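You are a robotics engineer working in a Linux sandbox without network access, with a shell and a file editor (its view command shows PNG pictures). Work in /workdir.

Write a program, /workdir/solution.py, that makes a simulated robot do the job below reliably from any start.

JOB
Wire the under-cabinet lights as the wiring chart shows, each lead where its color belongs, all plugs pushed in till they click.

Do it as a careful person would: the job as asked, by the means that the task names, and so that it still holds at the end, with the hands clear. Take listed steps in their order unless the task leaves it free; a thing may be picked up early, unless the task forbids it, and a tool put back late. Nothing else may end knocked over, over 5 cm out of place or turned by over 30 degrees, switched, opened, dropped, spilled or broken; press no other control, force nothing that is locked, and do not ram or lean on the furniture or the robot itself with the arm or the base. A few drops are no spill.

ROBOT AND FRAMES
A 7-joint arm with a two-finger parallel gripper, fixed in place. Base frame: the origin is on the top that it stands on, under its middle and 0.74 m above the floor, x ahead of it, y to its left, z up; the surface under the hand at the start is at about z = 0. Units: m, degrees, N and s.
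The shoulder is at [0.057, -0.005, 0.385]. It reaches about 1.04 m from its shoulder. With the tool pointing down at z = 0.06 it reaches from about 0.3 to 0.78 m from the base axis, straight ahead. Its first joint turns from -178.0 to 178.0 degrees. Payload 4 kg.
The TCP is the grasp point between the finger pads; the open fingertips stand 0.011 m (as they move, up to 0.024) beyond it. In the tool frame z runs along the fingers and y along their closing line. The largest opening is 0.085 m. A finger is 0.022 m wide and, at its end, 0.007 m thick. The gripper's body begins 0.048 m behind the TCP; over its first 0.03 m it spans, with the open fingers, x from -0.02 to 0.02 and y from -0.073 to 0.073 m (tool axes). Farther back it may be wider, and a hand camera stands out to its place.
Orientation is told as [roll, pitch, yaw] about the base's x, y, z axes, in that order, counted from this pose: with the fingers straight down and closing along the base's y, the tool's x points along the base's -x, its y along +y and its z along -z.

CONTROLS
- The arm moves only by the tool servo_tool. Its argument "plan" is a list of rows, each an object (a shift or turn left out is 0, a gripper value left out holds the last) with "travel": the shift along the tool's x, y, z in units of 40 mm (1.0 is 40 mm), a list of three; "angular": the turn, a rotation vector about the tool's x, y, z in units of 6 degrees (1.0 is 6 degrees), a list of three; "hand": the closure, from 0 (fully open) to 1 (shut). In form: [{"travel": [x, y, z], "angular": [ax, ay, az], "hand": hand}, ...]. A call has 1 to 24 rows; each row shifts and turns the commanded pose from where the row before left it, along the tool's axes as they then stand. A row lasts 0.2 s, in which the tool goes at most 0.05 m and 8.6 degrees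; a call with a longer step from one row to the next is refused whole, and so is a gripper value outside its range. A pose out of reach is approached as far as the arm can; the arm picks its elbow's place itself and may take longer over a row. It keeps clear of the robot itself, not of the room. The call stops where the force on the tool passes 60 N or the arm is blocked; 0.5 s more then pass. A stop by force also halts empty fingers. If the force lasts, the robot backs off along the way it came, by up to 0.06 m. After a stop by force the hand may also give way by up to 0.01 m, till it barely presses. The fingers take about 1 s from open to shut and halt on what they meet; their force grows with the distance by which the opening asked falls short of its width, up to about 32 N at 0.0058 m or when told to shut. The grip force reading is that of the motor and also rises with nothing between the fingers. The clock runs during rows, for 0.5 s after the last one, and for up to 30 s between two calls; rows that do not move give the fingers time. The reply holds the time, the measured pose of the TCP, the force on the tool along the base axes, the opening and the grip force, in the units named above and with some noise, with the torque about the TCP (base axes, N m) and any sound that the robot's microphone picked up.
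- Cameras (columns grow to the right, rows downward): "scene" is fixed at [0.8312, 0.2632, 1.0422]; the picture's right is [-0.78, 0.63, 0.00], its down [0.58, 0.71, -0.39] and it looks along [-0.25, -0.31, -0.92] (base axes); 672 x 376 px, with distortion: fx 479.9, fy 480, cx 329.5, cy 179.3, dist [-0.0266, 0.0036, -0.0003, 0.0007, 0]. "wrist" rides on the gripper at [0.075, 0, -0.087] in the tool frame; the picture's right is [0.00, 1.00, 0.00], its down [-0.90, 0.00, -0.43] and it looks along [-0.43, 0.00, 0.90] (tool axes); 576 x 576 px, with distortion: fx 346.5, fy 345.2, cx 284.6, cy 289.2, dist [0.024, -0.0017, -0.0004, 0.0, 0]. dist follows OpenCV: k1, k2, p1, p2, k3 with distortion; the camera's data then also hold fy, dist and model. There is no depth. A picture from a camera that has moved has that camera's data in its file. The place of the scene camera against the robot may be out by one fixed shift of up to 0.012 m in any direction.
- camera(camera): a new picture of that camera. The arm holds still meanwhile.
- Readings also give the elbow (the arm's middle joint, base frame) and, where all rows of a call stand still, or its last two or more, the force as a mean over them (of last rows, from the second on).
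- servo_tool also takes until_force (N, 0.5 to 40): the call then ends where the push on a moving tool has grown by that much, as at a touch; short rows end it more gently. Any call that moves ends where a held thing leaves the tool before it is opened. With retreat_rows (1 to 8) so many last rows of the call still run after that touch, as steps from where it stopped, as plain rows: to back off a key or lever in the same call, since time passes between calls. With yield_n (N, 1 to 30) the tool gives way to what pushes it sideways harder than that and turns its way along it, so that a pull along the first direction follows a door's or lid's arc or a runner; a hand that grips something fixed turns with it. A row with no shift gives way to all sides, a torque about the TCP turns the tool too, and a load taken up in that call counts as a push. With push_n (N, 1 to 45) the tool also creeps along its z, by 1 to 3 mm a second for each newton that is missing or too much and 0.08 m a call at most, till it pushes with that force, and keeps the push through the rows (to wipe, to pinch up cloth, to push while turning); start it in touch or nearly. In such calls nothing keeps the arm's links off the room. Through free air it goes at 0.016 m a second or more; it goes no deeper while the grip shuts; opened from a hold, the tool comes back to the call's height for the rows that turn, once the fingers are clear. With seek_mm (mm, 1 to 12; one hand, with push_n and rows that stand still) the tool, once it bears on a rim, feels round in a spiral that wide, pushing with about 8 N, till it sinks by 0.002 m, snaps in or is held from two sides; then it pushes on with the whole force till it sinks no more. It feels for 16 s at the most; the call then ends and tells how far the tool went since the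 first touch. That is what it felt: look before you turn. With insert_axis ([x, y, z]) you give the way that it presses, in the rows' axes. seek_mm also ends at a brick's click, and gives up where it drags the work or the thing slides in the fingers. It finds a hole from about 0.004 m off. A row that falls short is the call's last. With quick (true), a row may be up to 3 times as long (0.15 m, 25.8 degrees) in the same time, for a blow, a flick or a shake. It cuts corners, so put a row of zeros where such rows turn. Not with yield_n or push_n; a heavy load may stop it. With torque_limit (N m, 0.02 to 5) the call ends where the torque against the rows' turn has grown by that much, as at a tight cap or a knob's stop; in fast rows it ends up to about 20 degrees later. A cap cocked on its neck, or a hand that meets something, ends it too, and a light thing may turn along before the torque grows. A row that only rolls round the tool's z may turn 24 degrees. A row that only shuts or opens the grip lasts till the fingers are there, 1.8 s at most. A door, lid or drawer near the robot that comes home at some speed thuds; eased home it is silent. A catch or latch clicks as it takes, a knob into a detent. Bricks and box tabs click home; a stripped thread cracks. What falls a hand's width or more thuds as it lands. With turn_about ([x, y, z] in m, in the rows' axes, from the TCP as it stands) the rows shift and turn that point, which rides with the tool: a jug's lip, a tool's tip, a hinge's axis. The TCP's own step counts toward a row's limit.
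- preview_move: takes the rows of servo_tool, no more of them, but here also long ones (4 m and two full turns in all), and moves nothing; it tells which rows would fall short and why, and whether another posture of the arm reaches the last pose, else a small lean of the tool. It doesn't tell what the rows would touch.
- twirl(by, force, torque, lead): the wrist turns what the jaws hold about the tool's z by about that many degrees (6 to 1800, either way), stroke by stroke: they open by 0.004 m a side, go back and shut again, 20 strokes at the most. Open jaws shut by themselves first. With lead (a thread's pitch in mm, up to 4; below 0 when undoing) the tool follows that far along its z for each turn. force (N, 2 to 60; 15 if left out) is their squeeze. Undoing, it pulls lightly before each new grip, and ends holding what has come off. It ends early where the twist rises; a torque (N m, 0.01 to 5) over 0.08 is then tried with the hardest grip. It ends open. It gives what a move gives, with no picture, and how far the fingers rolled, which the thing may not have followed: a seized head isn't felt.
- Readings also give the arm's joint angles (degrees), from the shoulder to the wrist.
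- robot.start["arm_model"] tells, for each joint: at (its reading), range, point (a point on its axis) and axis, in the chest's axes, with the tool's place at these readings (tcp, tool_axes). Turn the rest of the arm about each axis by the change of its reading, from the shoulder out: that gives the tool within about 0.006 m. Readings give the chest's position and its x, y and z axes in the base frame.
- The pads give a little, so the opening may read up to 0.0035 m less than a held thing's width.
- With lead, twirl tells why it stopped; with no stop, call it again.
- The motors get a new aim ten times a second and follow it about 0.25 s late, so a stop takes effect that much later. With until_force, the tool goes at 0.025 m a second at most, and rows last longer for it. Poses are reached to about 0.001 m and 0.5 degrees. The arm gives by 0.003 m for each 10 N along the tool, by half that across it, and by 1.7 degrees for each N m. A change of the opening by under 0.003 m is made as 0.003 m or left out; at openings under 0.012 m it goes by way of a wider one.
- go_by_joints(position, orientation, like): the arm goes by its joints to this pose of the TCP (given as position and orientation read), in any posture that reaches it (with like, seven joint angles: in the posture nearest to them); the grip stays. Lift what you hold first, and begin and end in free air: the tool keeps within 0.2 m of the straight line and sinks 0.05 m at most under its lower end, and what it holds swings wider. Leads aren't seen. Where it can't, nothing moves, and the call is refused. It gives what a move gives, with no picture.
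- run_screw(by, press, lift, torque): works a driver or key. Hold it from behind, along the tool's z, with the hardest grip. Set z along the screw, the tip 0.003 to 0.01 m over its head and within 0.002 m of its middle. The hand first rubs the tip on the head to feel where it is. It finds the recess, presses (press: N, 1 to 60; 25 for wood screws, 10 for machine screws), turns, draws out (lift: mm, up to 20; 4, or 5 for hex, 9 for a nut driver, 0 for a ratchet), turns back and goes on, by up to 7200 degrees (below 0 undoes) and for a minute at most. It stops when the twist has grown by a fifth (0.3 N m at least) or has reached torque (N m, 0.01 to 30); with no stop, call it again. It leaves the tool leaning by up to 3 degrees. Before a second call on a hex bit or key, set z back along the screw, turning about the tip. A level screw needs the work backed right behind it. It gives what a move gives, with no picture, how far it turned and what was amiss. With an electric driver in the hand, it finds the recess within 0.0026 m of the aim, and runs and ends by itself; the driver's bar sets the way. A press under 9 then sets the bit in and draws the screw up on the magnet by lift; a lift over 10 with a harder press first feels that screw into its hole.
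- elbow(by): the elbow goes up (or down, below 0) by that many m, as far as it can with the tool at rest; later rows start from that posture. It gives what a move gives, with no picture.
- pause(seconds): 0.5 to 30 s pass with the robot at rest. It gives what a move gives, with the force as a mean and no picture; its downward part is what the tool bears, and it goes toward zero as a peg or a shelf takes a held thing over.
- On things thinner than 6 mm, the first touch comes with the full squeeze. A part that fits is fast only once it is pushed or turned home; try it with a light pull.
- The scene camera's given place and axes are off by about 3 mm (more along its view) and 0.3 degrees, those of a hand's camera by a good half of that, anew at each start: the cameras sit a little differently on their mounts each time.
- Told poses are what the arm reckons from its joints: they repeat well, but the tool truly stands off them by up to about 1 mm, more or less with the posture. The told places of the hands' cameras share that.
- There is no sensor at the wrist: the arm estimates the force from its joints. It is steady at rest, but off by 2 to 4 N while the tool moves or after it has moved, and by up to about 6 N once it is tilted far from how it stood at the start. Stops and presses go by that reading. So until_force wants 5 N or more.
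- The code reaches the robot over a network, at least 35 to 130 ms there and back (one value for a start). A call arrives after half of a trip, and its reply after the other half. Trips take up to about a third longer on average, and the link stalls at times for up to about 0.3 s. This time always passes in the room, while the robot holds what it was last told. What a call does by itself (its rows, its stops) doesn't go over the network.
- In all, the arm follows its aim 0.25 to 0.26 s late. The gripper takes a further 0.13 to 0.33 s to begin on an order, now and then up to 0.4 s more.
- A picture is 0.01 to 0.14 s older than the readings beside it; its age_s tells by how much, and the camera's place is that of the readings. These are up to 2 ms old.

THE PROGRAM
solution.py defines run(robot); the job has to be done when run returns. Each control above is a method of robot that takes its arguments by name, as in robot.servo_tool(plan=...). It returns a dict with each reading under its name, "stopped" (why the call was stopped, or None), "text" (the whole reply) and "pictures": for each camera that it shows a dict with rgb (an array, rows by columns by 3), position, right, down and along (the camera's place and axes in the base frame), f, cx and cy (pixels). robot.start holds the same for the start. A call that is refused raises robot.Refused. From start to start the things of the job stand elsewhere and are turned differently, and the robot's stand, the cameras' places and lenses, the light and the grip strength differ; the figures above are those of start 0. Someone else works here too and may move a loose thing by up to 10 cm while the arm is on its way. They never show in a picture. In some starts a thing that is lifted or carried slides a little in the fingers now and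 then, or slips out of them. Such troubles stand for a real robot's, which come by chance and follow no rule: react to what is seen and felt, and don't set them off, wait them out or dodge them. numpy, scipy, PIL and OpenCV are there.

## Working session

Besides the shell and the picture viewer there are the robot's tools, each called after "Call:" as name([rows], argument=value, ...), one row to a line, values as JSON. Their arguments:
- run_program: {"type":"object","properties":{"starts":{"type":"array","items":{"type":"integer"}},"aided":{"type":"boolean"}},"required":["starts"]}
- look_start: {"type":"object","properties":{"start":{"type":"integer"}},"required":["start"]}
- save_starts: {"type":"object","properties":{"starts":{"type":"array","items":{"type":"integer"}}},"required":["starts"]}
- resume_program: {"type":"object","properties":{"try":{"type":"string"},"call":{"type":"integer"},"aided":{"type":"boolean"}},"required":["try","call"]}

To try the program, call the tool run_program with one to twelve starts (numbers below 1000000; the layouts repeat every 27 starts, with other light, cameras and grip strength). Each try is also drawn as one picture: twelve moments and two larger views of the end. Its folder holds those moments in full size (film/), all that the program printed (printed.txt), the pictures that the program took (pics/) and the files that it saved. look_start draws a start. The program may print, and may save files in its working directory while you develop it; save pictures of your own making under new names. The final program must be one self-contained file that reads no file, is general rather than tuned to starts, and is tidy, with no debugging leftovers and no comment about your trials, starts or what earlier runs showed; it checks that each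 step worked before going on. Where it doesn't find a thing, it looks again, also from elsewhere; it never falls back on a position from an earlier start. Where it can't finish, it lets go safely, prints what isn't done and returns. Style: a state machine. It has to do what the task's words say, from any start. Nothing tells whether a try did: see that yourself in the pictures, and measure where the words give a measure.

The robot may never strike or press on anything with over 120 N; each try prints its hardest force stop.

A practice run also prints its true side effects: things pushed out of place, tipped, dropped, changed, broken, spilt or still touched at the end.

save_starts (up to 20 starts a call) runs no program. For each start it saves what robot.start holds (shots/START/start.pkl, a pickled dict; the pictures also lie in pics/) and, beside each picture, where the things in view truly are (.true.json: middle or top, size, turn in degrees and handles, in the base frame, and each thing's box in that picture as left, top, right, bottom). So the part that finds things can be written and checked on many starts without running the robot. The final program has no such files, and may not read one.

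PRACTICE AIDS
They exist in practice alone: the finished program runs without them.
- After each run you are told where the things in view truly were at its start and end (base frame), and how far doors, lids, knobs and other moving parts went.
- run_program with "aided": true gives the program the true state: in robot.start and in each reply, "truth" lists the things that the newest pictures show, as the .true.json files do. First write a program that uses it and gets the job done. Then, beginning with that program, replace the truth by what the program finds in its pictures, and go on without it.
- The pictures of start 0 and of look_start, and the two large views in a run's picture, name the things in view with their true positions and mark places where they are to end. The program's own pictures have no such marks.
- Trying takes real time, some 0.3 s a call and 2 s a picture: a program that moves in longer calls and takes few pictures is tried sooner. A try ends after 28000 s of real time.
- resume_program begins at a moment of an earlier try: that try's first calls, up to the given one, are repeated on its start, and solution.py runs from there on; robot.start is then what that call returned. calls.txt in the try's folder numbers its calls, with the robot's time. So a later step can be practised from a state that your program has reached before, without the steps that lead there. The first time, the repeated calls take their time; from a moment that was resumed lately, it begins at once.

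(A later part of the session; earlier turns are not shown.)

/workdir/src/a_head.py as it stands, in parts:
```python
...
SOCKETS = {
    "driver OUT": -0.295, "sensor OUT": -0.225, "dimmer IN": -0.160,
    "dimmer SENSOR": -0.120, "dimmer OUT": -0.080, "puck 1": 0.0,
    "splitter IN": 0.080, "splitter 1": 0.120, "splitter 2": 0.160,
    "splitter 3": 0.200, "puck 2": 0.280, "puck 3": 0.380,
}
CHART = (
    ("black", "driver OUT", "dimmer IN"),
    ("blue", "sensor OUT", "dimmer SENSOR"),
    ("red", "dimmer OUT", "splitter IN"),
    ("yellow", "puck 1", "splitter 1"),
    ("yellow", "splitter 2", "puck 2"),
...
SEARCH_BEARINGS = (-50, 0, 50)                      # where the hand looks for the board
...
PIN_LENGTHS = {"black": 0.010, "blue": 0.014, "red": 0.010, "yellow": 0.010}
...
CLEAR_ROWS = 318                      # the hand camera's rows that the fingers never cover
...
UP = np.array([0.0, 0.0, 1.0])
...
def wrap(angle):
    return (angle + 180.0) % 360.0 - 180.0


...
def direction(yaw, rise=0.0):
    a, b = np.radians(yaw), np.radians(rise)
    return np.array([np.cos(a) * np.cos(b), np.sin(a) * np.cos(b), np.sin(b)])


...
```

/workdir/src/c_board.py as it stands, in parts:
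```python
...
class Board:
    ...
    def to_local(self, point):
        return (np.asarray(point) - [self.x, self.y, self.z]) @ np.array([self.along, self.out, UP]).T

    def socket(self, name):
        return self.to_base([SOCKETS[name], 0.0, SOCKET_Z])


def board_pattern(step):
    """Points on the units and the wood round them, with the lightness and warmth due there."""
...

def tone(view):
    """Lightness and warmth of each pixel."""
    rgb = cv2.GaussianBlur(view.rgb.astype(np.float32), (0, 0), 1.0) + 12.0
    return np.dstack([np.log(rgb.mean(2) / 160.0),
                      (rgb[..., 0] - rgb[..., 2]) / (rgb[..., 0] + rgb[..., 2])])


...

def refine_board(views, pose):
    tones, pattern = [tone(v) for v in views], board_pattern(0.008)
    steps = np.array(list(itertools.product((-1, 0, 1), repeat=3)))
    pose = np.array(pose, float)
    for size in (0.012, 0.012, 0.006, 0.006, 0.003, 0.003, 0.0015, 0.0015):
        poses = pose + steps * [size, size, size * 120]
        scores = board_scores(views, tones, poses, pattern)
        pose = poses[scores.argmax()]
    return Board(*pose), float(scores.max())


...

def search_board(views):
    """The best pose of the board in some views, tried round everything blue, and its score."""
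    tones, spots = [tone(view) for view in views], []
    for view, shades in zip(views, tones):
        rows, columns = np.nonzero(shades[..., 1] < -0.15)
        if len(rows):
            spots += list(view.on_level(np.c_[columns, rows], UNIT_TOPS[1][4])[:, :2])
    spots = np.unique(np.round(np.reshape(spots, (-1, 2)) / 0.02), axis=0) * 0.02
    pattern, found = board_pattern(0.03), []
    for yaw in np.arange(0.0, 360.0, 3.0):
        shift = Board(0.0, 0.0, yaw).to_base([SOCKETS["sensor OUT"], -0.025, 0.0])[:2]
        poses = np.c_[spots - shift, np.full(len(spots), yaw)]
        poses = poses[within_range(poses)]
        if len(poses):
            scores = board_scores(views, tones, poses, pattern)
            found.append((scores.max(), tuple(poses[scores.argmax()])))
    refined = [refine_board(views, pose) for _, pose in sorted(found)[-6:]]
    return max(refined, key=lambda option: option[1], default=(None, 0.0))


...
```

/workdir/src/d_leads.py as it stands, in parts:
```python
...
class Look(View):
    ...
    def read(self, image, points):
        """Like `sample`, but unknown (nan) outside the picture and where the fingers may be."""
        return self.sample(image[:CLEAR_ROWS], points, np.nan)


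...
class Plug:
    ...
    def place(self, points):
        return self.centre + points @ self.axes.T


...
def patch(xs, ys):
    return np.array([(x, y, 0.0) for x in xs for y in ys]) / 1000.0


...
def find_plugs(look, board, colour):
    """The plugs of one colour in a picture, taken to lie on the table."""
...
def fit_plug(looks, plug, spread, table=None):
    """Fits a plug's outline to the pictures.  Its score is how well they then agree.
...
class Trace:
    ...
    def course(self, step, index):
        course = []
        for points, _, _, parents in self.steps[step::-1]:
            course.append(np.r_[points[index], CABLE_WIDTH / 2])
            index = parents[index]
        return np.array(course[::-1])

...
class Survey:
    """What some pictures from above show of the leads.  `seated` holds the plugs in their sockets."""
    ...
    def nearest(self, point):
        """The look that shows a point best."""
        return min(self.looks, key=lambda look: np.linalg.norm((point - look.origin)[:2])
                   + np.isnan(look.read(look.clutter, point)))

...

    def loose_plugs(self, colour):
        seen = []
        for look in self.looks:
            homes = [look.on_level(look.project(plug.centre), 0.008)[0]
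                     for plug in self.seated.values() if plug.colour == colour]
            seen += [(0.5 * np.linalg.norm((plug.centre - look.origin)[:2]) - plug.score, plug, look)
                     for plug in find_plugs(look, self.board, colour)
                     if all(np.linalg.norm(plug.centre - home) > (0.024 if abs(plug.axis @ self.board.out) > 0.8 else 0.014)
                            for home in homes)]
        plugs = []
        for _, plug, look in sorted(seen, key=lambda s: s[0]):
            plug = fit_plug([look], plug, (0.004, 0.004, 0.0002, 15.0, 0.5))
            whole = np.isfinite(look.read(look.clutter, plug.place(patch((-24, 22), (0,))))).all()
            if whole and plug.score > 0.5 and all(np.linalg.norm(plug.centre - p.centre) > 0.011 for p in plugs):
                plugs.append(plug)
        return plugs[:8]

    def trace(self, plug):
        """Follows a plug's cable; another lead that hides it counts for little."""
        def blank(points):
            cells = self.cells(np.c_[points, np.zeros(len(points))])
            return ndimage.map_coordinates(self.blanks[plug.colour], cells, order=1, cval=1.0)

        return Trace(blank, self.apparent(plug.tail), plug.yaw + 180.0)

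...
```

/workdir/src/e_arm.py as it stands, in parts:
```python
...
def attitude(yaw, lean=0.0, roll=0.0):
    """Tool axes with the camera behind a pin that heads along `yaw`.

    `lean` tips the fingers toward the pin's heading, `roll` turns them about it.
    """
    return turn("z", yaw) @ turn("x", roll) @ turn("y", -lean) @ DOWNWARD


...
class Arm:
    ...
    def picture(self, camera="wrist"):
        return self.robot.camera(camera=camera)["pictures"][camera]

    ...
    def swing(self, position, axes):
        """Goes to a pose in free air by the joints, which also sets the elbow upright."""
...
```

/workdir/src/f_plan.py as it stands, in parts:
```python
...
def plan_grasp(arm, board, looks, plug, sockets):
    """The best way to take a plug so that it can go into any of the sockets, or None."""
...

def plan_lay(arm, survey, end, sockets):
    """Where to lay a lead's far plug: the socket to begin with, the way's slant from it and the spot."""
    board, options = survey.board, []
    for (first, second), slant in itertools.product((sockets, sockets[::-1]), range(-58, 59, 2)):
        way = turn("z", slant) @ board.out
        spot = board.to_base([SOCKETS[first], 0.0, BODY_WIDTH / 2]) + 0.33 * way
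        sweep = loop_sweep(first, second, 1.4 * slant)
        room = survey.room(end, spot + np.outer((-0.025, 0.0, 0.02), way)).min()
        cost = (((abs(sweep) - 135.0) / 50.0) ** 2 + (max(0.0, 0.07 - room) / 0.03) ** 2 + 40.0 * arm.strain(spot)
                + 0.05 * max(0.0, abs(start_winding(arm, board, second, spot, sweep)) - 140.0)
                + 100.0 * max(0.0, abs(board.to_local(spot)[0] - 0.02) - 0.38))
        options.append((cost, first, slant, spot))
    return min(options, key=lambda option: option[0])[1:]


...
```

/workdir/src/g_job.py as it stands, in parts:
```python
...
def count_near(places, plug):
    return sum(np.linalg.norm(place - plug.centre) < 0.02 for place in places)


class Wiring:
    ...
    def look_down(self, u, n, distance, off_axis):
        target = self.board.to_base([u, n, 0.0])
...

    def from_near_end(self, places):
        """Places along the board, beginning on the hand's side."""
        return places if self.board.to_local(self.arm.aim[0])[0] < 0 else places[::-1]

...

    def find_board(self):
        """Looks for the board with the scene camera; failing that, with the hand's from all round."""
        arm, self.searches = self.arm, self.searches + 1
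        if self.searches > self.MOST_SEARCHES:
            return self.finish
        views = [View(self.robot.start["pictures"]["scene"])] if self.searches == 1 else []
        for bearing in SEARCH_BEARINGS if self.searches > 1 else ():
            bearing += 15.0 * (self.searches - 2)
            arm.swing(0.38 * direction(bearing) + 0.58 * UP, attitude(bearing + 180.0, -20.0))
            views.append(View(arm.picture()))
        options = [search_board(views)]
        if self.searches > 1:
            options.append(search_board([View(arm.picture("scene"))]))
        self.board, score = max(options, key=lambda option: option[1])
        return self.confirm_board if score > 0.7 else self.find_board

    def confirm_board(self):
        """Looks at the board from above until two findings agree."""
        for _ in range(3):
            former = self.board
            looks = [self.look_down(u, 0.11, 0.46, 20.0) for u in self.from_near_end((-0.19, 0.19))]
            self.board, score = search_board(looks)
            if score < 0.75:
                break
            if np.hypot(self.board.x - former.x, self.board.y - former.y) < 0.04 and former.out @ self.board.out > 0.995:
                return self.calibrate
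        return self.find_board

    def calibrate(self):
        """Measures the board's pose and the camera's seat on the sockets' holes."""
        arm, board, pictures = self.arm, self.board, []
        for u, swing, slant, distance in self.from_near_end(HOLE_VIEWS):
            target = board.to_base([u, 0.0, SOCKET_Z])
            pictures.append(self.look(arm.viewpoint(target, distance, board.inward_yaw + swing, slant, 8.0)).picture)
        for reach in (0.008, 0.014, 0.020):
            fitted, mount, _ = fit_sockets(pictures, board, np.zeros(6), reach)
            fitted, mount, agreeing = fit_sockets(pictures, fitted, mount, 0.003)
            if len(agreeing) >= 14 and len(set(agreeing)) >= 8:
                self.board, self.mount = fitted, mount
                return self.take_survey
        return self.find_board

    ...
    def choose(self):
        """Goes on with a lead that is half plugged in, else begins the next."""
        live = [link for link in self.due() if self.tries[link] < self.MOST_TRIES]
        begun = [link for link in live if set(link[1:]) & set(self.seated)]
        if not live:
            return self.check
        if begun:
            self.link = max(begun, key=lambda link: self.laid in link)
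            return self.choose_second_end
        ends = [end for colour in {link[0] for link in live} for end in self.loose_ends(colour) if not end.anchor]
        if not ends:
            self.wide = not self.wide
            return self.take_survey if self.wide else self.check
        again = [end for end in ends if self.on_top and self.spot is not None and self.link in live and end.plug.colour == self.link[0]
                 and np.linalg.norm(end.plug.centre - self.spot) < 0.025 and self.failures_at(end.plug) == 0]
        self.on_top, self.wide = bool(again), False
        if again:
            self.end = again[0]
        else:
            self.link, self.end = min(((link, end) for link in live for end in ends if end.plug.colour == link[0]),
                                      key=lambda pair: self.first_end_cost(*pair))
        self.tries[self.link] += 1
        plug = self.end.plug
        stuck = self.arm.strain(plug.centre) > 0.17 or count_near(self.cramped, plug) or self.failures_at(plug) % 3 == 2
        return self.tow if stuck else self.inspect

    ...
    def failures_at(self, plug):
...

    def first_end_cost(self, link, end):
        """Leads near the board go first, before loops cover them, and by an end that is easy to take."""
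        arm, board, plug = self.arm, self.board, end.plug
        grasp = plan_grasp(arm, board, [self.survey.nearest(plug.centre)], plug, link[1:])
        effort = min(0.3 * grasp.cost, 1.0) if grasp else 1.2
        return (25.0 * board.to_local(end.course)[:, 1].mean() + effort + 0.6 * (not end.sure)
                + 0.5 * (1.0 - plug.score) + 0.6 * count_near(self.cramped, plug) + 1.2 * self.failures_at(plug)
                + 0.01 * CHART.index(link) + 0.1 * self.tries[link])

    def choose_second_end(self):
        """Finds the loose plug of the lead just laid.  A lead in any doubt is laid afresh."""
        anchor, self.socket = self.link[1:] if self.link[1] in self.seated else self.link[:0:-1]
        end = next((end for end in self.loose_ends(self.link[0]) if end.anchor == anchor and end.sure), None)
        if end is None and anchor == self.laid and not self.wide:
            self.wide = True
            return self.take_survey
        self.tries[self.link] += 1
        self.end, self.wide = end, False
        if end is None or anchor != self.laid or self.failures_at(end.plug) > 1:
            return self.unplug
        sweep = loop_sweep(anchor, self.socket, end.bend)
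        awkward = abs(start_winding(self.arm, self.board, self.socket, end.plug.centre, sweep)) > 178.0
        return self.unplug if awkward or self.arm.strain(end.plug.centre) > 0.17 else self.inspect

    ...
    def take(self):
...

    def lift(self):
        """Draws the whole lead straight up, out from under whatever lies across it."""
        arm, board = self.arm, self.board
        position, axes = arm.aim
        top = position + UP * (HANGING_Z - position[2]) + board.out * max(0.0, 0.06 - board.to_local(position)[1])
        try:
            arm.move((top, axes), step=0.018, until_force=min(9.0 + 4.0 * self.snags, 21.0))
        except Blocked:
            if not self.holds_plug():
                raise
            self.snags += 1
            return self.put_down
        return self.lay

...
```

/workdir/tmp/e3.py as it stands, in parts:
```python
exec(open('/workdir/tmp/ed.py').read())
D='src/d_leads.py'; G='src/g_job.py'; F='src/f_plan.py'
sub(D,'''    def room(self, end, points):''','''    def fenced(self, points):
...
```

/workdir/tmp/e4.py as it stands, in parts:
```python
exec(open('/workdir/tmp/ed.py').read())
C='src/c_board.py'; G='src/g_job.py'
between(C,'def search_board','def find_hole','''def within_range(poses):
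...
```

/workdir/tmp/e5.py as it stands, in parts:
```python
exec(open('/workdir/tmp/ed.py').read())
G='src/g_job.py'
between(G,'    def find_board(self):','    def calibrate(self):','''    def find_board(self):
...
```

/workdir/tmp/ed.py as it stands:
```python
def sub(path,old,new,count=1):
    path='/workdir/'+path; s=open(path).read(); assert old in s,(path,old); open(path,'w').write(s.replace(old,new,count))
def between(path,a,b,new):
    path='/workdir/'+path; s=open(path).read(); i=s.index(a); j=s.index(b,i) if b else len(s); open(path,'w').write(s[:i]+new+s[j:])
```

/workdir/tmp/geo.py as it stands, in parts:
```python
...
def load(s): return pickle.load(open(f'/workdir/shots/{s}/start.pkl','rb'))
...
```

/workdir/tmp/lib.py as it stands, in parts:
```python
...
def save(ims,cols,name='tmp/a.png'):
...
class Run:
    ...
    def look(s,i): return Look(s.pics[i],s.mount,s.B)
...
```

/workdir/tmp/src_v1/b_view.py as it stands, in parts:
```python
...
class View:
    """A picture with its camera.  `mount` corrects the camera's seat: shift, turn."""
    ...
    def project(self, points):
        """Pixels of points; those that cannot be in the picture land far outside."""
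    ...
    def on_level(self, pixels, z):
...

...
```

View /workdir/tmp/b.png

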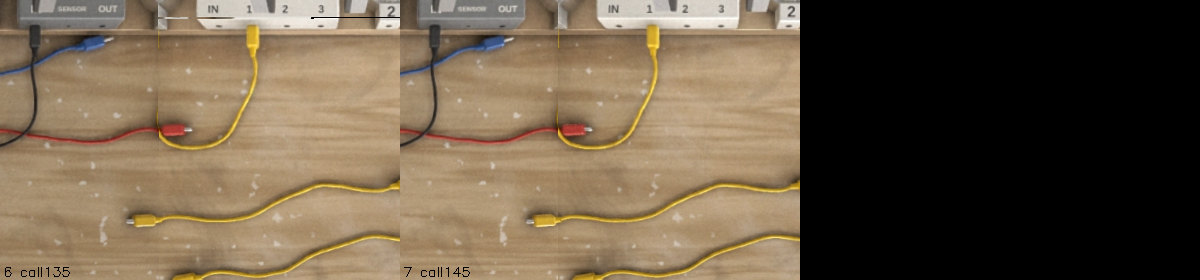

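View /workdir/tmp/a.png

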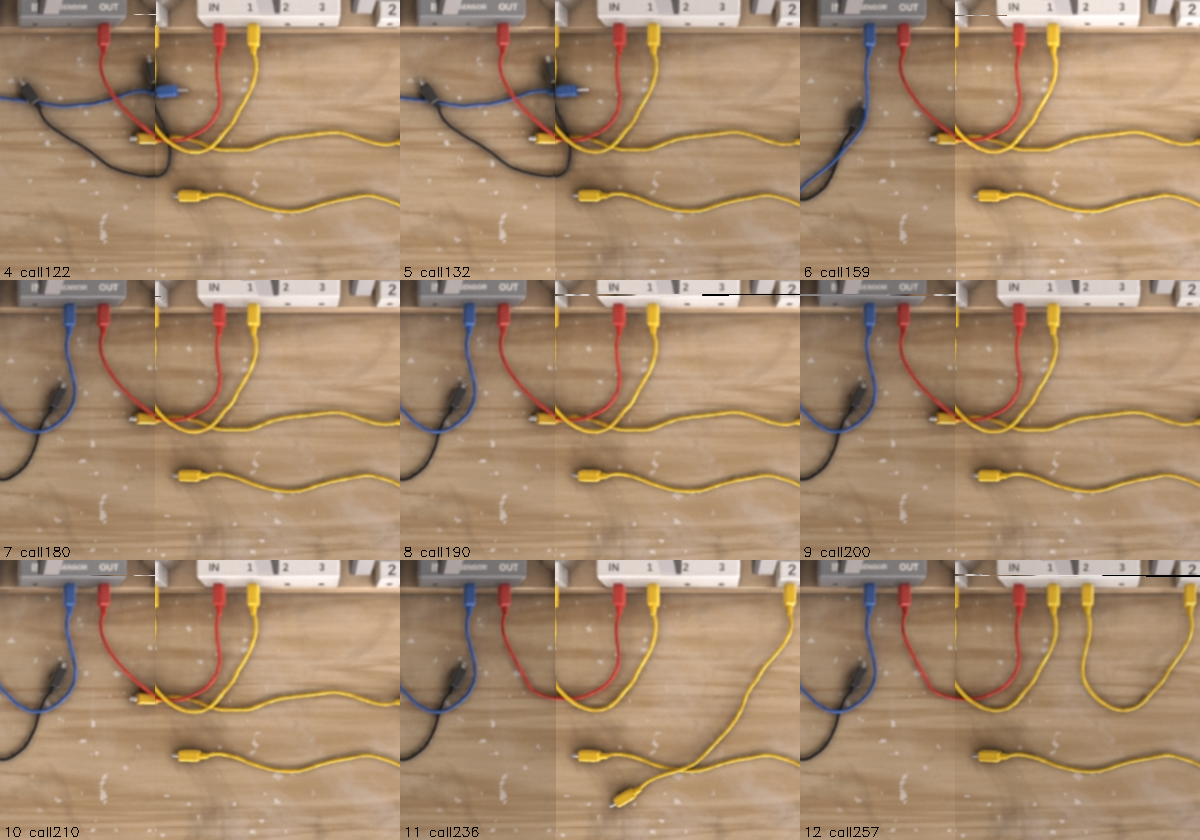

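```bash
cd /workdir && cat > tmp/v18.py <<'EOF'
exec(open('/workdir/tmp/lib.py').read())
for name in sys.argv[1:]:
    R=Run(name); p0=0;k=0
    for nm,n,npic,st in R.states:
        if nm=='take_survey' and npic>p0:
            seated={s:Plug(**p) for s,p in st['seated'].items()}
            Ls=[R.look(i) for i in range(p0,npic)]
            S=Survey.__new__(Survey); S.looks,S.board,S.seated=Ls,R.B,seated
            for colour in PIN_LENGTHS:
                due=2*sum(l[0]==colour for l in CHART)-sum(p.colour==colour for p in seated.values())
                if not due: continue
                ps=S.loose_plugs(colour)
                if len(ps)!=due:
                    o=[]
                    for p in ps:
                        t=max([q.score for L in Ls for q in find_plugs(L,R.B,colour) if np.linalg.norm(q.centre-p.centre)<0.012],default=0)
                        u,nn,_=R.B.to_local(p.centre)*1000
                        o.append(f'({u:.0f},{nn:.0f}) t{t*100:.0f} f{p.score*100:.0f}')
                    print(name,k,colour,due,' '.join(o),flush=True)
            k+=1
        p0=npic
EOF
(timeout 560 python tmp/v18.py 025_start32 025_start34 025_start28 > tmp/o1.txt &  timeout 560 python tmp/v18.py 025_start43 025_start51 025_start45 025_start31 > tmp/o2.txt; wait); cat tmp/o1.txt tmp/o2.txt | cut -c5-200
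```

```text
start32 3 yellow 5 (-40,282) t137 f81 (38,203) t124 f82 (314,135) t116 f83 (366,224) t117 f84 (-17,133) t95 f80 (50,203) t0 f82
start32 4 yellow 4 (38,203) t132 f84 (314,136) t115 f82 (367,224) t118 f85 (-0,126) t98 f74 (64,142) t94 f73 (-12,131) t96 f67 (16,131) t94 f75 (-8,53) t91 f75
start32 5 yellow 4 (38,203) t135 f83 (314,135) t115 f82 (366,224) t118 f83 (65,141) t95 f75 (-0,126) t99 f67 (-12,130) t98 f67 (-8,56) t97 f72 (11,126) t94 f73
start32 6 blue 1 (-283,281) t137 f85 (-125,105) t108 f73
start32 6 yellow 4 (38,203) t132 f84 (314,135) t115 f82 (367,224) t114 f83 (-14,131) t103 f71 (63,142) t98 f75 (17,133) t89 f79 (-5,122) t88 f64
start32 7 black 2 (-128,107) t129 f81
start32 7 yellow 4 (38,203) t134 f85 (367,224) t120 f84 (314,136) t115 f83 (63,141) t102 f75 (-14,131) t101 f69 (12,129) t89 f78 (-2,126) t88 f71
start32 8 black 2 (-128,106) t128 f82
start32 8 yellow 4 (38,203) t132 f83 (314,136) t117 f81 (366,224) t119 f82 (63,141) t97 f76 (-14,131) t101 f71 (-3,126) t90 f72 (17,133) t89 f79
start32 9 black 2 (-128,107) t130 f81
start32 9 yellow 4 (38,203) t136 f81 (314,136) t117 f83 (365,224) t119 f85 (-14,130) t101 f67 (63,141) t97 f74 (-1,127) t0 f71 (16,132) t90 f80
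start32 10 black 2 (-128,106) t130 f79
start32 10 yellow 4 (38,203) t132 f84 (314,136) t116 f82 (367,224) t117 f82 (-14,131) t99 f70 (63,142) t93 f73 (-4,125) t90 f72 (11,128) t88 f79
start32 11 black 2 (-128,107) t128 f83
start32 11 yellow 3 (38,203) t133 f83 (82,254) t131 f85 (366,224) t120 f84 (160,219) t88 f72 (6,129) t90 f75 (136,222) t86 f70
start32 12 black 2 (-128,106) t130 f80
start32 12 yellow 2 (38,204) t135 f83 (367,224) t119 f86 (7,130) t92 f75
start32 13 black 2 (-128,107) t130 f80
start32 13 yellow 2 (38,203) t133 f84 (367,224) t118 f83 (5,127) t92 f72
start32 14 black 2 (-128,107) t130 f82
start32 14 yellow 2 (39,203) t132 f83 (367,224) t117 f82 (7,128) t90 f69
start32 15 black 1 (-346,257) t131 f83 (-624,129) t0 f75
start32 15 yellow 2 (38,203) t130 f83 (366,224) t118 f85 (7,129) t91 f76
start32 16 yellow 2 (38,203) t131 f83 (365,224) t116 f86 (6,128) t90 f71
start32 17 yellow 2 (38,203) t134 f85 (366,224) t117 f86 (10,128) t91 f75
start32 18 yellow 1 (149,209) t129 f86 (11,129) t89 f72
start34 2 yellow 4 (66,206) t135 f87 (348,184) t128 f82 (377,318) t130 f85 (26,134) t103 f88 (-7,43) t89 f64 (13,42) t86 f68
start34 3 yellow 4 (66,206) t135 f84 (377,318) t129 f85 (348,185) t122 f82 (26,134) t106 f88 (-8,40) t0 f61 (14,42) t86 f67
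start34 4 yellow 4 (65,206) t136 f85 (377,318) t130 f85 (348,185) t119 f83 (26,134) t103 f88 (-7,44) t92 f61
start34 10 yellow 4 (66,206) t137 f85 (18,55) t138 f82 (378,318) t130 f86 (402,186) t119 f87 (78,140) t99 f86
start34 15 yellow 3 (65,207) t137 f83 (378,318) t131 f84 (399,191) t115 f86 (238,119) t91 f73
start34 21 yellow 1 (166,283) t136 f85 (18,127) t88 f75
start28 2 yellow 4 (109,220) t133 f84 (-7,147) t137 f89 (307,241) t130 f83 (437,178) t124 f87 (-10,103) t89 f73 (0,98) t87 f78
start28 3 yellow 4 (109,220) t134 f84 (-7,147) t136 f86 (307,242) t127 f83 (438,178) t123 f87 (31,153) t91 f63 (-0,103) t91 f80 (6,126) t86 f67
start28 4 yellow 4 (109,220) t134 f84 (-7,147) t135 f85 (307,242) t128 f83 (437,178) t125 f88 (0,99) t89 f75 (34,150) t86 f63 (-8,107) t89 f71
start28 5 black 1 (-326,286) t132 f80 (-624,131) t0 f72
start28 5 yellow 4 (109,220) t133 f82 (-7,147) t137 f83 (307,241) t130 f83 (437,178) t125 f88 (0,101) t92 f78 (32,150) t89 f60
start28 6 yellow 4 (109,220) t134 f85 (-7,147) t135 f86 (307,242) t126 f83 (438,178) t122 f88 (34,152) t91 f57 (-9,105) t89 f72 (1,100) t89 f78
start28 7 yellow 4 (109,220) t133 f82 (-7,147) t137 f87 (307,242) t127 f82 (437,178) t124 f88 (23,151) t88 f56
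start28 8 yellow 4 (109,220) t135 f86 (-7,147) t135 f84 (307,242) t129 f82 (438,178) t124 f90 (32,149) t85 f59
start28 9 yellow 4 (109,220) t134 f84 (-6,147) t135 f86 (308,242) t127 f82 (438,179) t121 f88 (29,154) t86 f65
start28 12 yellow 3 (171,243) t133 f84 (-7,147) t136 f87 (319,189) t124 f82 (30,151) t98 f65 (283,190) t91 f62
start28 13 yellow 2 (-7,147) t134 f85 (321,191) t120 f81 (31,148) t103 f70
start43 6 yellow 4 (31,309) t137 f82 (-20,235) t133 f84 (357,250) t128 f83 (308,189) t123 f81 (-0,119) t93 f76
start43 7 yellow 4 (31,309) t137 f83 (-20,234) t134 f83 (357,250) t127 f84 (308,189) t121 f81 (-0,120) t91 f72
start43 8 yellow 4 (31,309) t138 f81 (-21,234) t133 f85 (357,250) t128 f83 (308,189) t120 f83 (-1,117) t90 f69
start43 9 yellow 4 (31,309) t138 f83 (-20,235) t133 f86 (358,250) t129 f83 (308,189) t121 f80 (-1,118) t93 f75
start43 10 yellow 4 (31,309) t138 f84 (-21,234) t133 f85 (357,250) t131 f84 (308,189) t122 f82 (6,131) t93 f85 (-2,116) t93 f69
start43 11 yellow 4 (31,309) t138 f84 (-20,234) t135 f85 (357,250) t131 f83 (308,189) t121 f81 (-1,116) t94 f70
start43 15 yellow 2 (32,308) t136 f83 (357,250) t128 f83 (-9,118) t85 f71
start43 16 yellow 2 (32,308) t137 f83 (357,250) t129 f84 (-6,125) t86 f77
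start51 4 yellow 6 (-31,316) t131 f85 (85,83) t111 f89 (41,63) t109 f80 (287,228) t105 f82 (369,15) t93 f88
start51 7 yellow 4 (-31,316) t133 f85 (130,126) t116 f78 (288,228) t115 f81 (195,97) t105 f85 (450,75) t91 f92
start51 14 yellow 5 (-5,225) t134 f70 (72,97) t134 f74 (-31,317) t130 f85 (34,183) t123 f82 (288,228) t124 f80 (115,272) t88 f68
start51 15 yellow 5 (103,82) t129 f67 (29,221) t129 f82 (21,133) t128 f82 (-31,317) t133 f84 (288,228) t120 f79 (158,252) t85 f71
start51 16 yellow 4 (104,82) t129 f70 (29,224) t130 f81 (-31,317) t133 f83 (288,228) t118 f81 (154,252) t87 f69
start51 17 yellow 4 (-33,316) t132 f84 (28,224) t129 f83 (103,82) t124 f69 (288,228) t109 f82 (158,252) t87 f70 (174,245) t88 f73
start31 5 yellow 3 (324,286) t137 f85 (114,183) t132 f83 (446,183) t119 f86 (241,191) t93 f66 (62,142) t90 f75 (6,129) t87 f73
start31 9 yellow 1 (371,282) t135 f85 (52,138) t90 f71
```

```bash
cd /workdir && cat tmp/x6.py; cat > tmp/v19.py <<'EOF'
exec(open('/workdir/tmp/lib.py').read())
ims=[]
for name in ('027_start53','027_start37'):
    D=pickle.load(open(f'/workdir/runs/{name}/dev.pkl','rb'))
    ims+=[cv2.resize(p['rgb'],None,fx=0.6,fy=0.6) for p in D['pics'][:4]]
save(ims,4)
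EOF
python tmp/v19.py
```

```text
def experiment(w):
    B,s=search_board([View(w.robot.start["pictures"]["scene"])]); print('scene',np.round([B.x,B.y,B.yaw,s],3))
    w.searches=1; w.find_board()
    B,s=search_board([View(p) for p in _PICS[:3]]); print('wrist',np.round([B.x,B.y,B.yaw,s],3))
    print(w.confirm_board().__name__)
```

View /workdir/tmp/a.png

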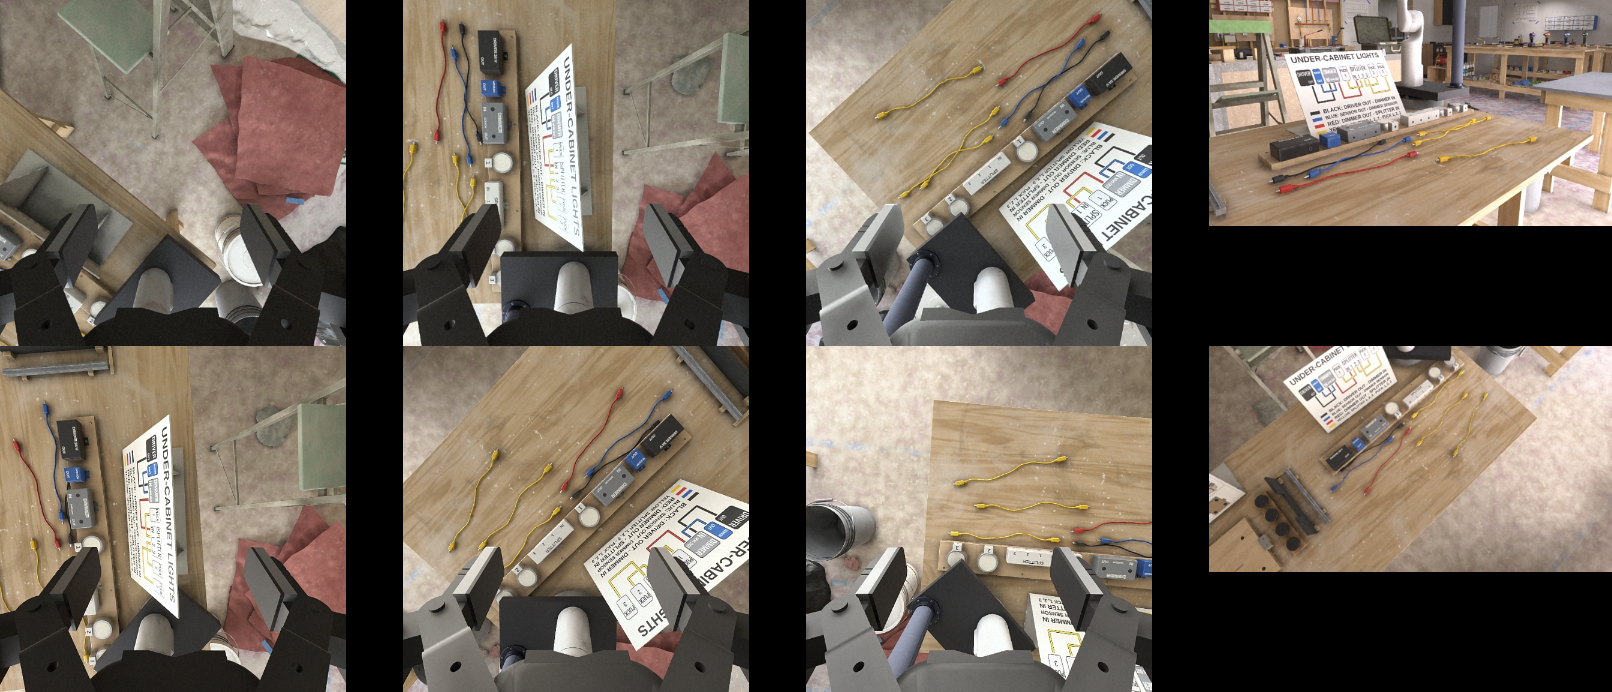

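```bash
cd /workdir && cat > tmp/e30.py <<'EOF'
exec(open('/workdir/tmp/ed.py').read())
sub('src/c_board.py','''def tone(view):
    """Lightness and warmth of each pixel."""
    rgb = cv2.GaussianBlur(view.rgb.astype(np.float32), (0, 0), 1.0) + 12.0''','''def tone(rgb):
    """Lightness and warmth of each pixel."""
    rgb = cv2.GaussianBlur(rgb.astype(np.float32), (0, 0), 1.0) + 12.0''')
sub('src/c_board.py','''def refine_board(views, pose):
    tones, pattern = [tone(v) for v in views], board_pattern(0.008)
''','''def refine_board(views, tones, pose):
    pattern = board_pattern(0.008)
''')
sub('src/c_board.py','''def search_board(views):
    """The best pose of the board in some views, tried round everything blue, and its score."""
    tones, spots = [tone(view) for view in views], []''','''def search_board(views, last_row=None):
    """The best pose of the board in some views, tried round everything blue, and its score."""
    tones, spots = [tone(view.rgb[:last_row]) for view in views], []''')
sub('src/c_board.py','refine_board(views, pose) for','refine_board(views, tones, pose) for')
EOF
python tmp/e30.py; cat > tmp/v19.py <<'EOF'
exec(open('/workdir/tmp/lib.py').read())
for name in ('027_start53','027_start37','027_start51','027_start32'):
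    D=pickle.load(open(f'/workdir/runs/{name}/dev.pkl','rb'))
    V=[View(p) for p in D['pics']]
    def show(t,r):
        B,s=r; print('  ',t,None if B is None else np.round([B.x,B.y,B.yaw,s],3))
    print(name,len(V))
    show('all3',search_board(V[:3],CLEAR_ROWS))
    for i in range(3): show(i,search_board(V[i:i+1],CLEAR_ROWS))
    show('confirm',search_board(V[-2:],CLEAR_ROWS)); show('confirm-nomask',search_board(V[-2:]))
EOF
python tmp/v19.py
```

```text
027_start53 8
   all3 [  0.39    0.278 179.28    0.89 ]
   0 None
   1 [  0.392   0.276 179.46    0.874]
   2 [  0.387   0.279 179.88    0.923]
   confirm [  0.391   0.277 179.88    0.914]
   confirm-nomask [  0.391   0.277 179.88    0.914]
027_start37 6
   all3 [  0.399  -0.016 135.54    0.886]
   0 [  0.402  -0.016 134.94    0.754]
   1 [  0.4    -0.011 135.12    0.92 ]
   2 None
   confirm [  0.411  -0.003 133.86    0.9  ]
   confirm-nomask [  0.411  -0.004 133.98    0.9  ]
027_start51 6
   all3 [ 0.275  0.4   89.7    0.903]
   0 None
   1 [  0.577   0.251 346.32    0.456]
   2 [ 0.275  0.4   89.76   0.908]
   confirm [ 0.272  0.403 90.06   0.894]
   confirm-nomask [ 0.273  0.404 90.18   0.895]
027_start32 6
   all3 [ 0.48   0.101 44.76   0.874]
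   0 [  0.632  -0.167 306.96    0.537]
   1 [ 0.481  0.1   44.28   0.903]
   2 [ 0.399  0.304 46.08   0.56 ]
   confirm [ 0.483  0.098 43.92   0.916]
   confirm-nomask [ 0.485  0.096 45.24   0.899]
```

```bash
cd /workdir && cat > tmp/e31.py <<'EOF'
exec(open('/workdir/tmp/ed.py').read())
between('src/d_leads.py','    def loose_plugs(self, colour):','    def trace(self, plug):','''    def shows_seated(self, look, plug):
        """Whether what was taken for a loose plug is one that sits in its socket."""
        span = 0.024 if abs(plug.axis @ self.board.out) > 0.8 else 0.014
        return any(np.linalg.norm(plug.centre - look.on_level(look.project(seated.centre), 0.008)[0]) < span
                   for seated in self.seated.values() if seated.colour == plug.colour)

    def loose_plugs(self, colour):
        """The likeliest plugs of a colour, no more of them than there can be."""
        seen = [(0.5 * np.linalg.norm((plug.centre - look.origin)[:2]) - plug.score, plug, look)
                for look in self.looks for plug in find_plugs(look, self.board, colour)
                if not self.shows_seated(look, plug)]
        plugs = []
        for _, found, look in sorted(seen, key=lambda option: option[0]):
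            plug = fit_plug([look], found, (0.004, 0.004, 0.0002, 15.0, 0.5))
            whole = np.isfinite(look.read(look.clutter, plug.place(patch((-24, 22), (0,))))).all()
            known = any(np.linalg.norm(plug.centre - other.centre) < 0.011 for other in plugs)
            if whole and not known and plug.score > 0.5:
                plugs.append(Plug(colour, plug.centre, plug.axis, found.score))
        count = sum(socket not in self.seated for link in CHART if link[0] == colour for socket in link[1:])
        return sorted(plugs, key=lambda plug: -plug.score)[:count]

''')
sub('src/f_plan.py','def plan_lay(arm','''def in_loop(board, link, plug):
    """Whether a loose plug lies where the loop of a line of the chart comes to rest."""
    u, n, _ = board.to_local([plug.centre, plug.tail]).T
    return bool(((u > SOCKETS[link[1]] - 0.02) & (u < SOCKETS[link[2]] + 0.02) & (n < 0.16)).any())


def plan_lay(arm''')
between('src/g_job.py','    def first_end_cost(self','    def choose_second_end(self','''    def first_end_cost(self, link, end, ends):
        """Leads near the board go first, by an end that is easy to take.

        A lead that is lifted from inside a finished loop hooks under it, so loops
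        should not come to lie round loose plugs.
        """
        arm, board, plug = self.arm, self.board, end.plug
        grasp = plan_grasp(arm, board, [self.survey.nearest(plug.centre)], plug, link[1:])
        effort = min(0.3 * grasp.cost, 1.0) if grasp else 1.2
        doubt = 0.6 * (not end.sure) + 8.0 * max(0.0, 1.15 - plug.score)
        history = 0.6 * count_near(self.cramped, plug) + 1.2 * self.failures_at(plug) + 0.1 * self.tries[link]
        hooked = any(in_loop(board, other, plug) for other in CHART if other not in self.due())
        covered = sum(in_loop(board, link, other.plug) for other in ends
                      if other is not end and np.linalg.norm(other.plug.tail - end.course[-1]) > 0.02)
        return (25.0 * board.to_local(end.course)[:, 1].mean() + effort + doubt + history
                + 3.5 * hooked + 0.7 * covered + 0.01 * CHART.index(link))

''')
sub('src/g_job.py','key=lambda pair: self.first_end_cost(*pair))','key=lambda pair: self.first_end_cost(*pair, ends))')
sub('src/g_job.py','''            self.snags += 1
            return self.put_down''','''            self.snags += 1
            arm.shift(-0.3 * (arm.aim[0][2] - position[2]) * UP)
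            return self.put_down''')
between('src/g_job.py','    def find_board(self):','    def calibrate(self):','''    def find_board(self):
        """Looks for the board with the scene camera; failing that, with the hand's from all round."""
        arm, self.searches = self.arm, self.searches + 1
        if self.searches > self.MOST_SEARCHES:
            return self.finish
        if self.searches == 1:
            self.board, score = search_board([View(self.robot.start["pictures"]["scene"])])
        else:
            views = []
            for bearing in np.add(SEARCH_BEARINGS, 15.0 * (self.searches - 2)):
                arm.swing(0.38 * direction(bearing) + 0.58 * UP, attitude(bearing + 180.0, -20.0))
                views.append(View(arm.picture()))
            self.board, score = search_board(views, CLEAR_ROWS)
            if score < 0.8:
                self.board, score = search_board([View(arm.picture("scene"))])
        return self.confirm_board if score > 0.7 else self.find_board

    def confirm_board(self):
        """Looks at the board from above until two findings agree."""
        for _ in range(3):
            former = self.board
            looks = [self.look_down(u, 0.11, 0.46, 20.0) for u in self.from_near_end((-0.19, 0.19))]
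            self.board, score = search_board(looks, CLEAR_ROWS)
            if score < 0.75:
                break
            shift = np.hypot(self.board.x - former.x, self.board.y - former.y)
            if shift < 0.04 and abs(wrap(self.board.yaw - former.yaw)) < 6.0:
                return self.calibrate
        return self.find_board

''')
EOF
python tmp/e31.py && ./build.sh && echo ok
```

```text
ok
```

Call:
run_program(starts=[34,51,32,43])

```text
start 34: the program ran to its end; ended at 685 s after 315 calls; force stops 0; side effects: none; picture: runs/028_start34/film.png
truly, at the start (base frame, m): black lead middle [0.589, -0.185, 0.003]; black plug middle [0.714, -0.295, 0.007], turned -155.0 degrees; black plug middle [0.464, -0.075, 0.007], turned -162.0 degrees; blue lead middle [0.648, -0.115, 0.004]; blue plug middle [0.805, -0.165, 0.007], turned 173.0 degrees; blue plug middle [0.5, -0.037, 0.007], turned -159.0 degrees; red lead middle [0.699, -0.09, 0.003]; red plug middle [0.79, -0.228, 0.007], turned -142.0 degrees; red plug middle [0.609, 0.05, 0.007], turned -130.0 degrees; yellow lead middle [0.34, 0.043, 0.003]; yellow plug middle [0.433, -0.095, 0.007], turned 56.0 degrees; yellow plug middle [0.247, 0.181, 0.007], turned 53.0 degrees; yellow lead middle [0.434, 0.133, 0.003]; yellow plug middle [0.544, 0.008, 0.007], turned 65.0 degrees; yellow plug middle [0.324, 0.258, 0.007], turned 61.0 degrees; yellow lead middle [0.468, 0.223, 0.003]
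truly, at the end (base frame, m): black lead middle [0.663, -0.207, 0.016]; black plug middle [0.561, -0.224, 0.032], turned 151.0 degrees; black plug middle [0.656, -0.319, 0.032], turned -145.0 degrees; blue lead middle [0.626, -0.166, 0.018]; blue plug middle [0.531, -0.197, 0.032], turned -2.0 degrees; blue plug middle [0.605, -0.271, 0.032], turned -92.0 degrees; red lead middle [0.502, -0.049, 0.018]; red plug middle [0.391, -0.054, 0.033], turned 43.0 degrees; red plug middle [0.505, -0.167, 0.032], turned -24.0 degrees; yellow lead middle [0.359, 0.098, 0.016]; yellow plug middle [0.25, 0.087, 0.032], turned 128.0 degrees; yellow plug middle [0.335, 0.002, 0.032], turned -132.0 degrees; yellow lead middle [0.473, -0.016, 0.016]; yellow plug middle [0.363, -0.026, 0.032], turned 123.0 degrees; yellow plug middle [0.448, -0.111, 0.032], turned 174.0 degrees; yellow lead middle [0.303, 0.145, 0.021]
seated 12 calls 315 t 684.5 mishaps 0 seeks 0 refused 0 pops 0 {}

start 51: the program ran to its end; ended at 727 s after 326 calls; force stops 0; side effects: none; picture: runs/028_start51/film.png
truly, at the start (base frame, m): black lead middle [0.311, 0.234, 0.003]; black plug middle [0.32, 0.068, 0.007], turned 159.0 degrees; black plug middle [0.303, 0.401, 0.007], turned 152.0 degrees; blue lead middle [0.368, 0.202, 0.003]; blue plug middle [0.378, 0.033, 0.007], turned 144.0 degrees; blue plug middle [0.359, 0.37, 0.007], turned 135.0 degrees; red lead middle [0.462, 0.212, 0.003]; red plug middle [0.494, 0.048, 0.007], turned 161.0 degrees; red plug middle [0.431, 0.376, 0.007], turned 171.0 degrees; yellow lead middle [0.297, 0.665, 0.003]; yellow plug middle [0.307, 0.499, 0.007], turned 25.0 degrees; yellow plug middle [0.286, 0.832, 0.007], turned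 23.0 degrees; yellow lead middle [0.361, 0.656, 0.003]; yellow plug middle [0.36, 0.489, 0.007], turned 24.0 degrees; yellow plug middle [0.362, 0.823, 0.007], turned 19.0 degrees; yellow lead middle [0.55, 0.533, 0.003]
truly, at the end (base frame, m): black lead middle [0.372, 0.185, 0.017]; black plug middle [0.289, 0.245, 0.033], turned -55.0 degrees; black plug middle [0.289, 0.11, 0.033], turned 101.0 degrees; blue lead middle [0.374, 0.241, 0.016]; blue plug middle [0.286, 0.285, 0.032], turned -64.0 degrees; blue plug middle [0.286, 0.18, 0.032], turned 133.0 degrees; red lead middle [0.37, 0.411, 0.02]; red plug middle [0.289, 0.325, 0.033], turned 5.0 degrees; red plug middle [0.289, 0.485, 0.032], turned -159.0 degrees; yellow lead middle [0.374, 0.616, 0.017]; yellow plug middle [0.289, 0.685, 0.032], turned 83.0 degrees; yellow plug middle [0.289, 0.565, 0.033], turned 172.0 degrees; yellow lead middle [0.373, 0.454, 0.016]; yellow plug middle [0.289, 0.525, 0.032], turned 14.0 degrees; yellow plug middle [0.289, 0.405, 0.033], turned 173.0 degrees; yellow lead middle [0.366, 0.69, 0.017]
seated 12 calls 326 t 727.4 mishaps 0 seeks 0 refused 0 pops 0 {'inspect>take_survey': 1, 'choose>tow': 1}

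start 32: the program ran to its end; ended at 1121 s after 497 calls; force stops 0; side effects: none; picture: runs/028_start32/film.png
truly, at the start (base frame, m): black lead middle [0.331, -0.092, 0.004]; black plug middle [0.215, -0.209, 0.007], turned 136.0 degrees; black plug middle [0.439, 0.031, 0.007], turned 57.0 degrees; blue lead middle [0.431, -0.083, 0.003]; blue plug middle [0.321, -0.211, 0.007], turned 105.0 degrees; blue plug middle [0.541, 0.046, 0.007], turned 94.0 degrees; red lead middle [0.43, -0.02, 0.004]; red plug middle [0.333, -0.149, 0.007], turned 66.0 degrees; red plug middle [0.542, 0.1, 0.007], turned 140.0 degrees; yellow lead middle [0.712, 0.23, 0.003]; yellow plug middle [0.592, 0.114, 0.007], turned -24.0 degrees; yellow plug middle [0.832, 0.346, 0.007], turned -27.0 degrees; yellow lead middle [0.777, 0.082, 0.003]; yellow plug middle [0.652, -0.029, 0.007], turned -25.0 degrees; yellow plug middle [0.903, 0.192, 0.007], turned -29.0 degrees; yellow lead middle [0.683, 0.1, 0.003]
truly, at the end (base frame, m): black lead middle [0.395, -0.132, 0.02]; black plug middle [0.377, -0.031, 0.033], turned -32.0 degrees; black plug middle [0.282, -0.126, 0.033], turned 54.0 degrees; blue lead middle [0.434, -0.096, 0.016]; blue plug middle [0.404, -0.001, 0.032], turned 40.0 degrees; blue plug middle [0.33, -0.076, 0.032], turned 44.0 degrees; red lead middle [0.343, -0.205, 0.007]; red plug middle [0.472, -0.218, 0.009], turned -122.0 degrees; red plug middle [0.314, -0.095, 0.008], turned -29.0 degrees; yellow lead middle [0.699, 0.171, 0.017]; yellow plug middle [0.688, 0.28, 0.032], turned -30.0 degrees; yellow plug middle [0.603, 0.195, 0.032], turned 177.0 degrees; yellow lead middle [0.746, 0.229, 0.017]; yellow plug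 middle [0.759, 0.351, 0.032], turned 41.0 degrees; yellow plug middle [0.632, 0.224, 0.032], turned 162.0 degrees; yellow lead middle [0.587, 0.058, 0.017]
Not done: the red lead from dimmer OUT to splitter IN.
seated 10 calls 497 t 1120.9 mishaps 1 seeks 0 refused 0 pops 0 {'inspect>take_survey': 6, 'lift>put_down': 1, 'put_down>take_survey': 1, 'insert>level': 1, 'level>release': 1, 'choose>tow': 5, 'recover>take_survey': 1, 'take>take_survey': 5, 'choose>check': 1}

start 43: the program ran to its end; ended at 820 s after 393 calls; force stops 0; side effects: none; picture: runs/028_start43/film.png
truly, at the start (base frame, m): black lead middle [0.589, 0.311, 0.003]; black plug middle [0.752, 0.284, 0.007], turned -85.0 degrees; black plug middle [0.425, 0.336, 0.007], turned -146.0 degrees; blue lead middle [0.701, 0.321, 0.003]; blue plug middle [0.869, 0.323, 0.007], turned -114.0 degrees; blue plug middle [0.537, 0.296, 0.007], turned -163.0 degrees; red lead middle [0.544, 0.405, 0.003]; red plug middle [0.711, 0.413, 0.007], turned -117.0 degrees; red plug middle [0.378, 0.396, 0.007], turned -107.0 degrees; yellow lead middle [0.243, 0.4, 0.003]; yellow plug middle [0.402, 0.449, 0.007], turned 129.0 degrees; yellow plug middle [0.083, 0.35, 0.007], turned 127.0 degrees; yellow lead middle [0.251, 0.486, 0.003]; yellow plug middle [0.416, 0.508, 0.007], turned 121.0 degrees; yellow plug middle [0.085, 0.464, 0.007], turned 117.0 degrees; yellow lead middle [0.201, 0.555, 0.003]
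truly, at the end (base frame, m): black lead middle [0.603, 0.364, 0.016]; black plug middle [0.555, 0.288, 0.032], turned 70.0 degrees; black plug middle [0.69, 0.288, 0.031], turned 157.0 degrees; blue lead middle [0.559, 0.375, 0.016]; blue plug middle [0.62, 0.286, 0.032], turned 38.0 degrees; blue plug middle [0.515, 0.286, 0.032], turned -125.0 degrees; red lead middle [0.389, 0.369, 0.016]; red plug middle [0.475, 0.288, 0.032], turned 81.0 degrees; red plug middle [0.315, 0.288, 0.032], turned -109.0 degrees; yellow lead middle [0.185, 0.374, 0.017]; yellow plug middle [0.115, 0.288, 0.033], turned 78.0 degrees; yellow plug middle [0.235, 0.288, 0.033], turned -86.0 degrees; yellow lead middle [0.111, 0.367, 0.02]; yellow plug middle [0.195, 0.288, 0.032], turned 88.0 degrees; yellow plug middle [0.015, 0.288, 0.033], turned -97.0 degrees; yellow lead middle [0.345, 0.374, 0.018]
seated 12 calls 393 t 820.2 mishaps 1 seeks 0 refused 0 pops 2 {'inspect>take_survey': 3, 'choose>tow': 1, 'recover>take_survey': 1, 'check>take_survey': 1, 'choose_second_end>unplug': 1, 'unplug>lift': 1}
```

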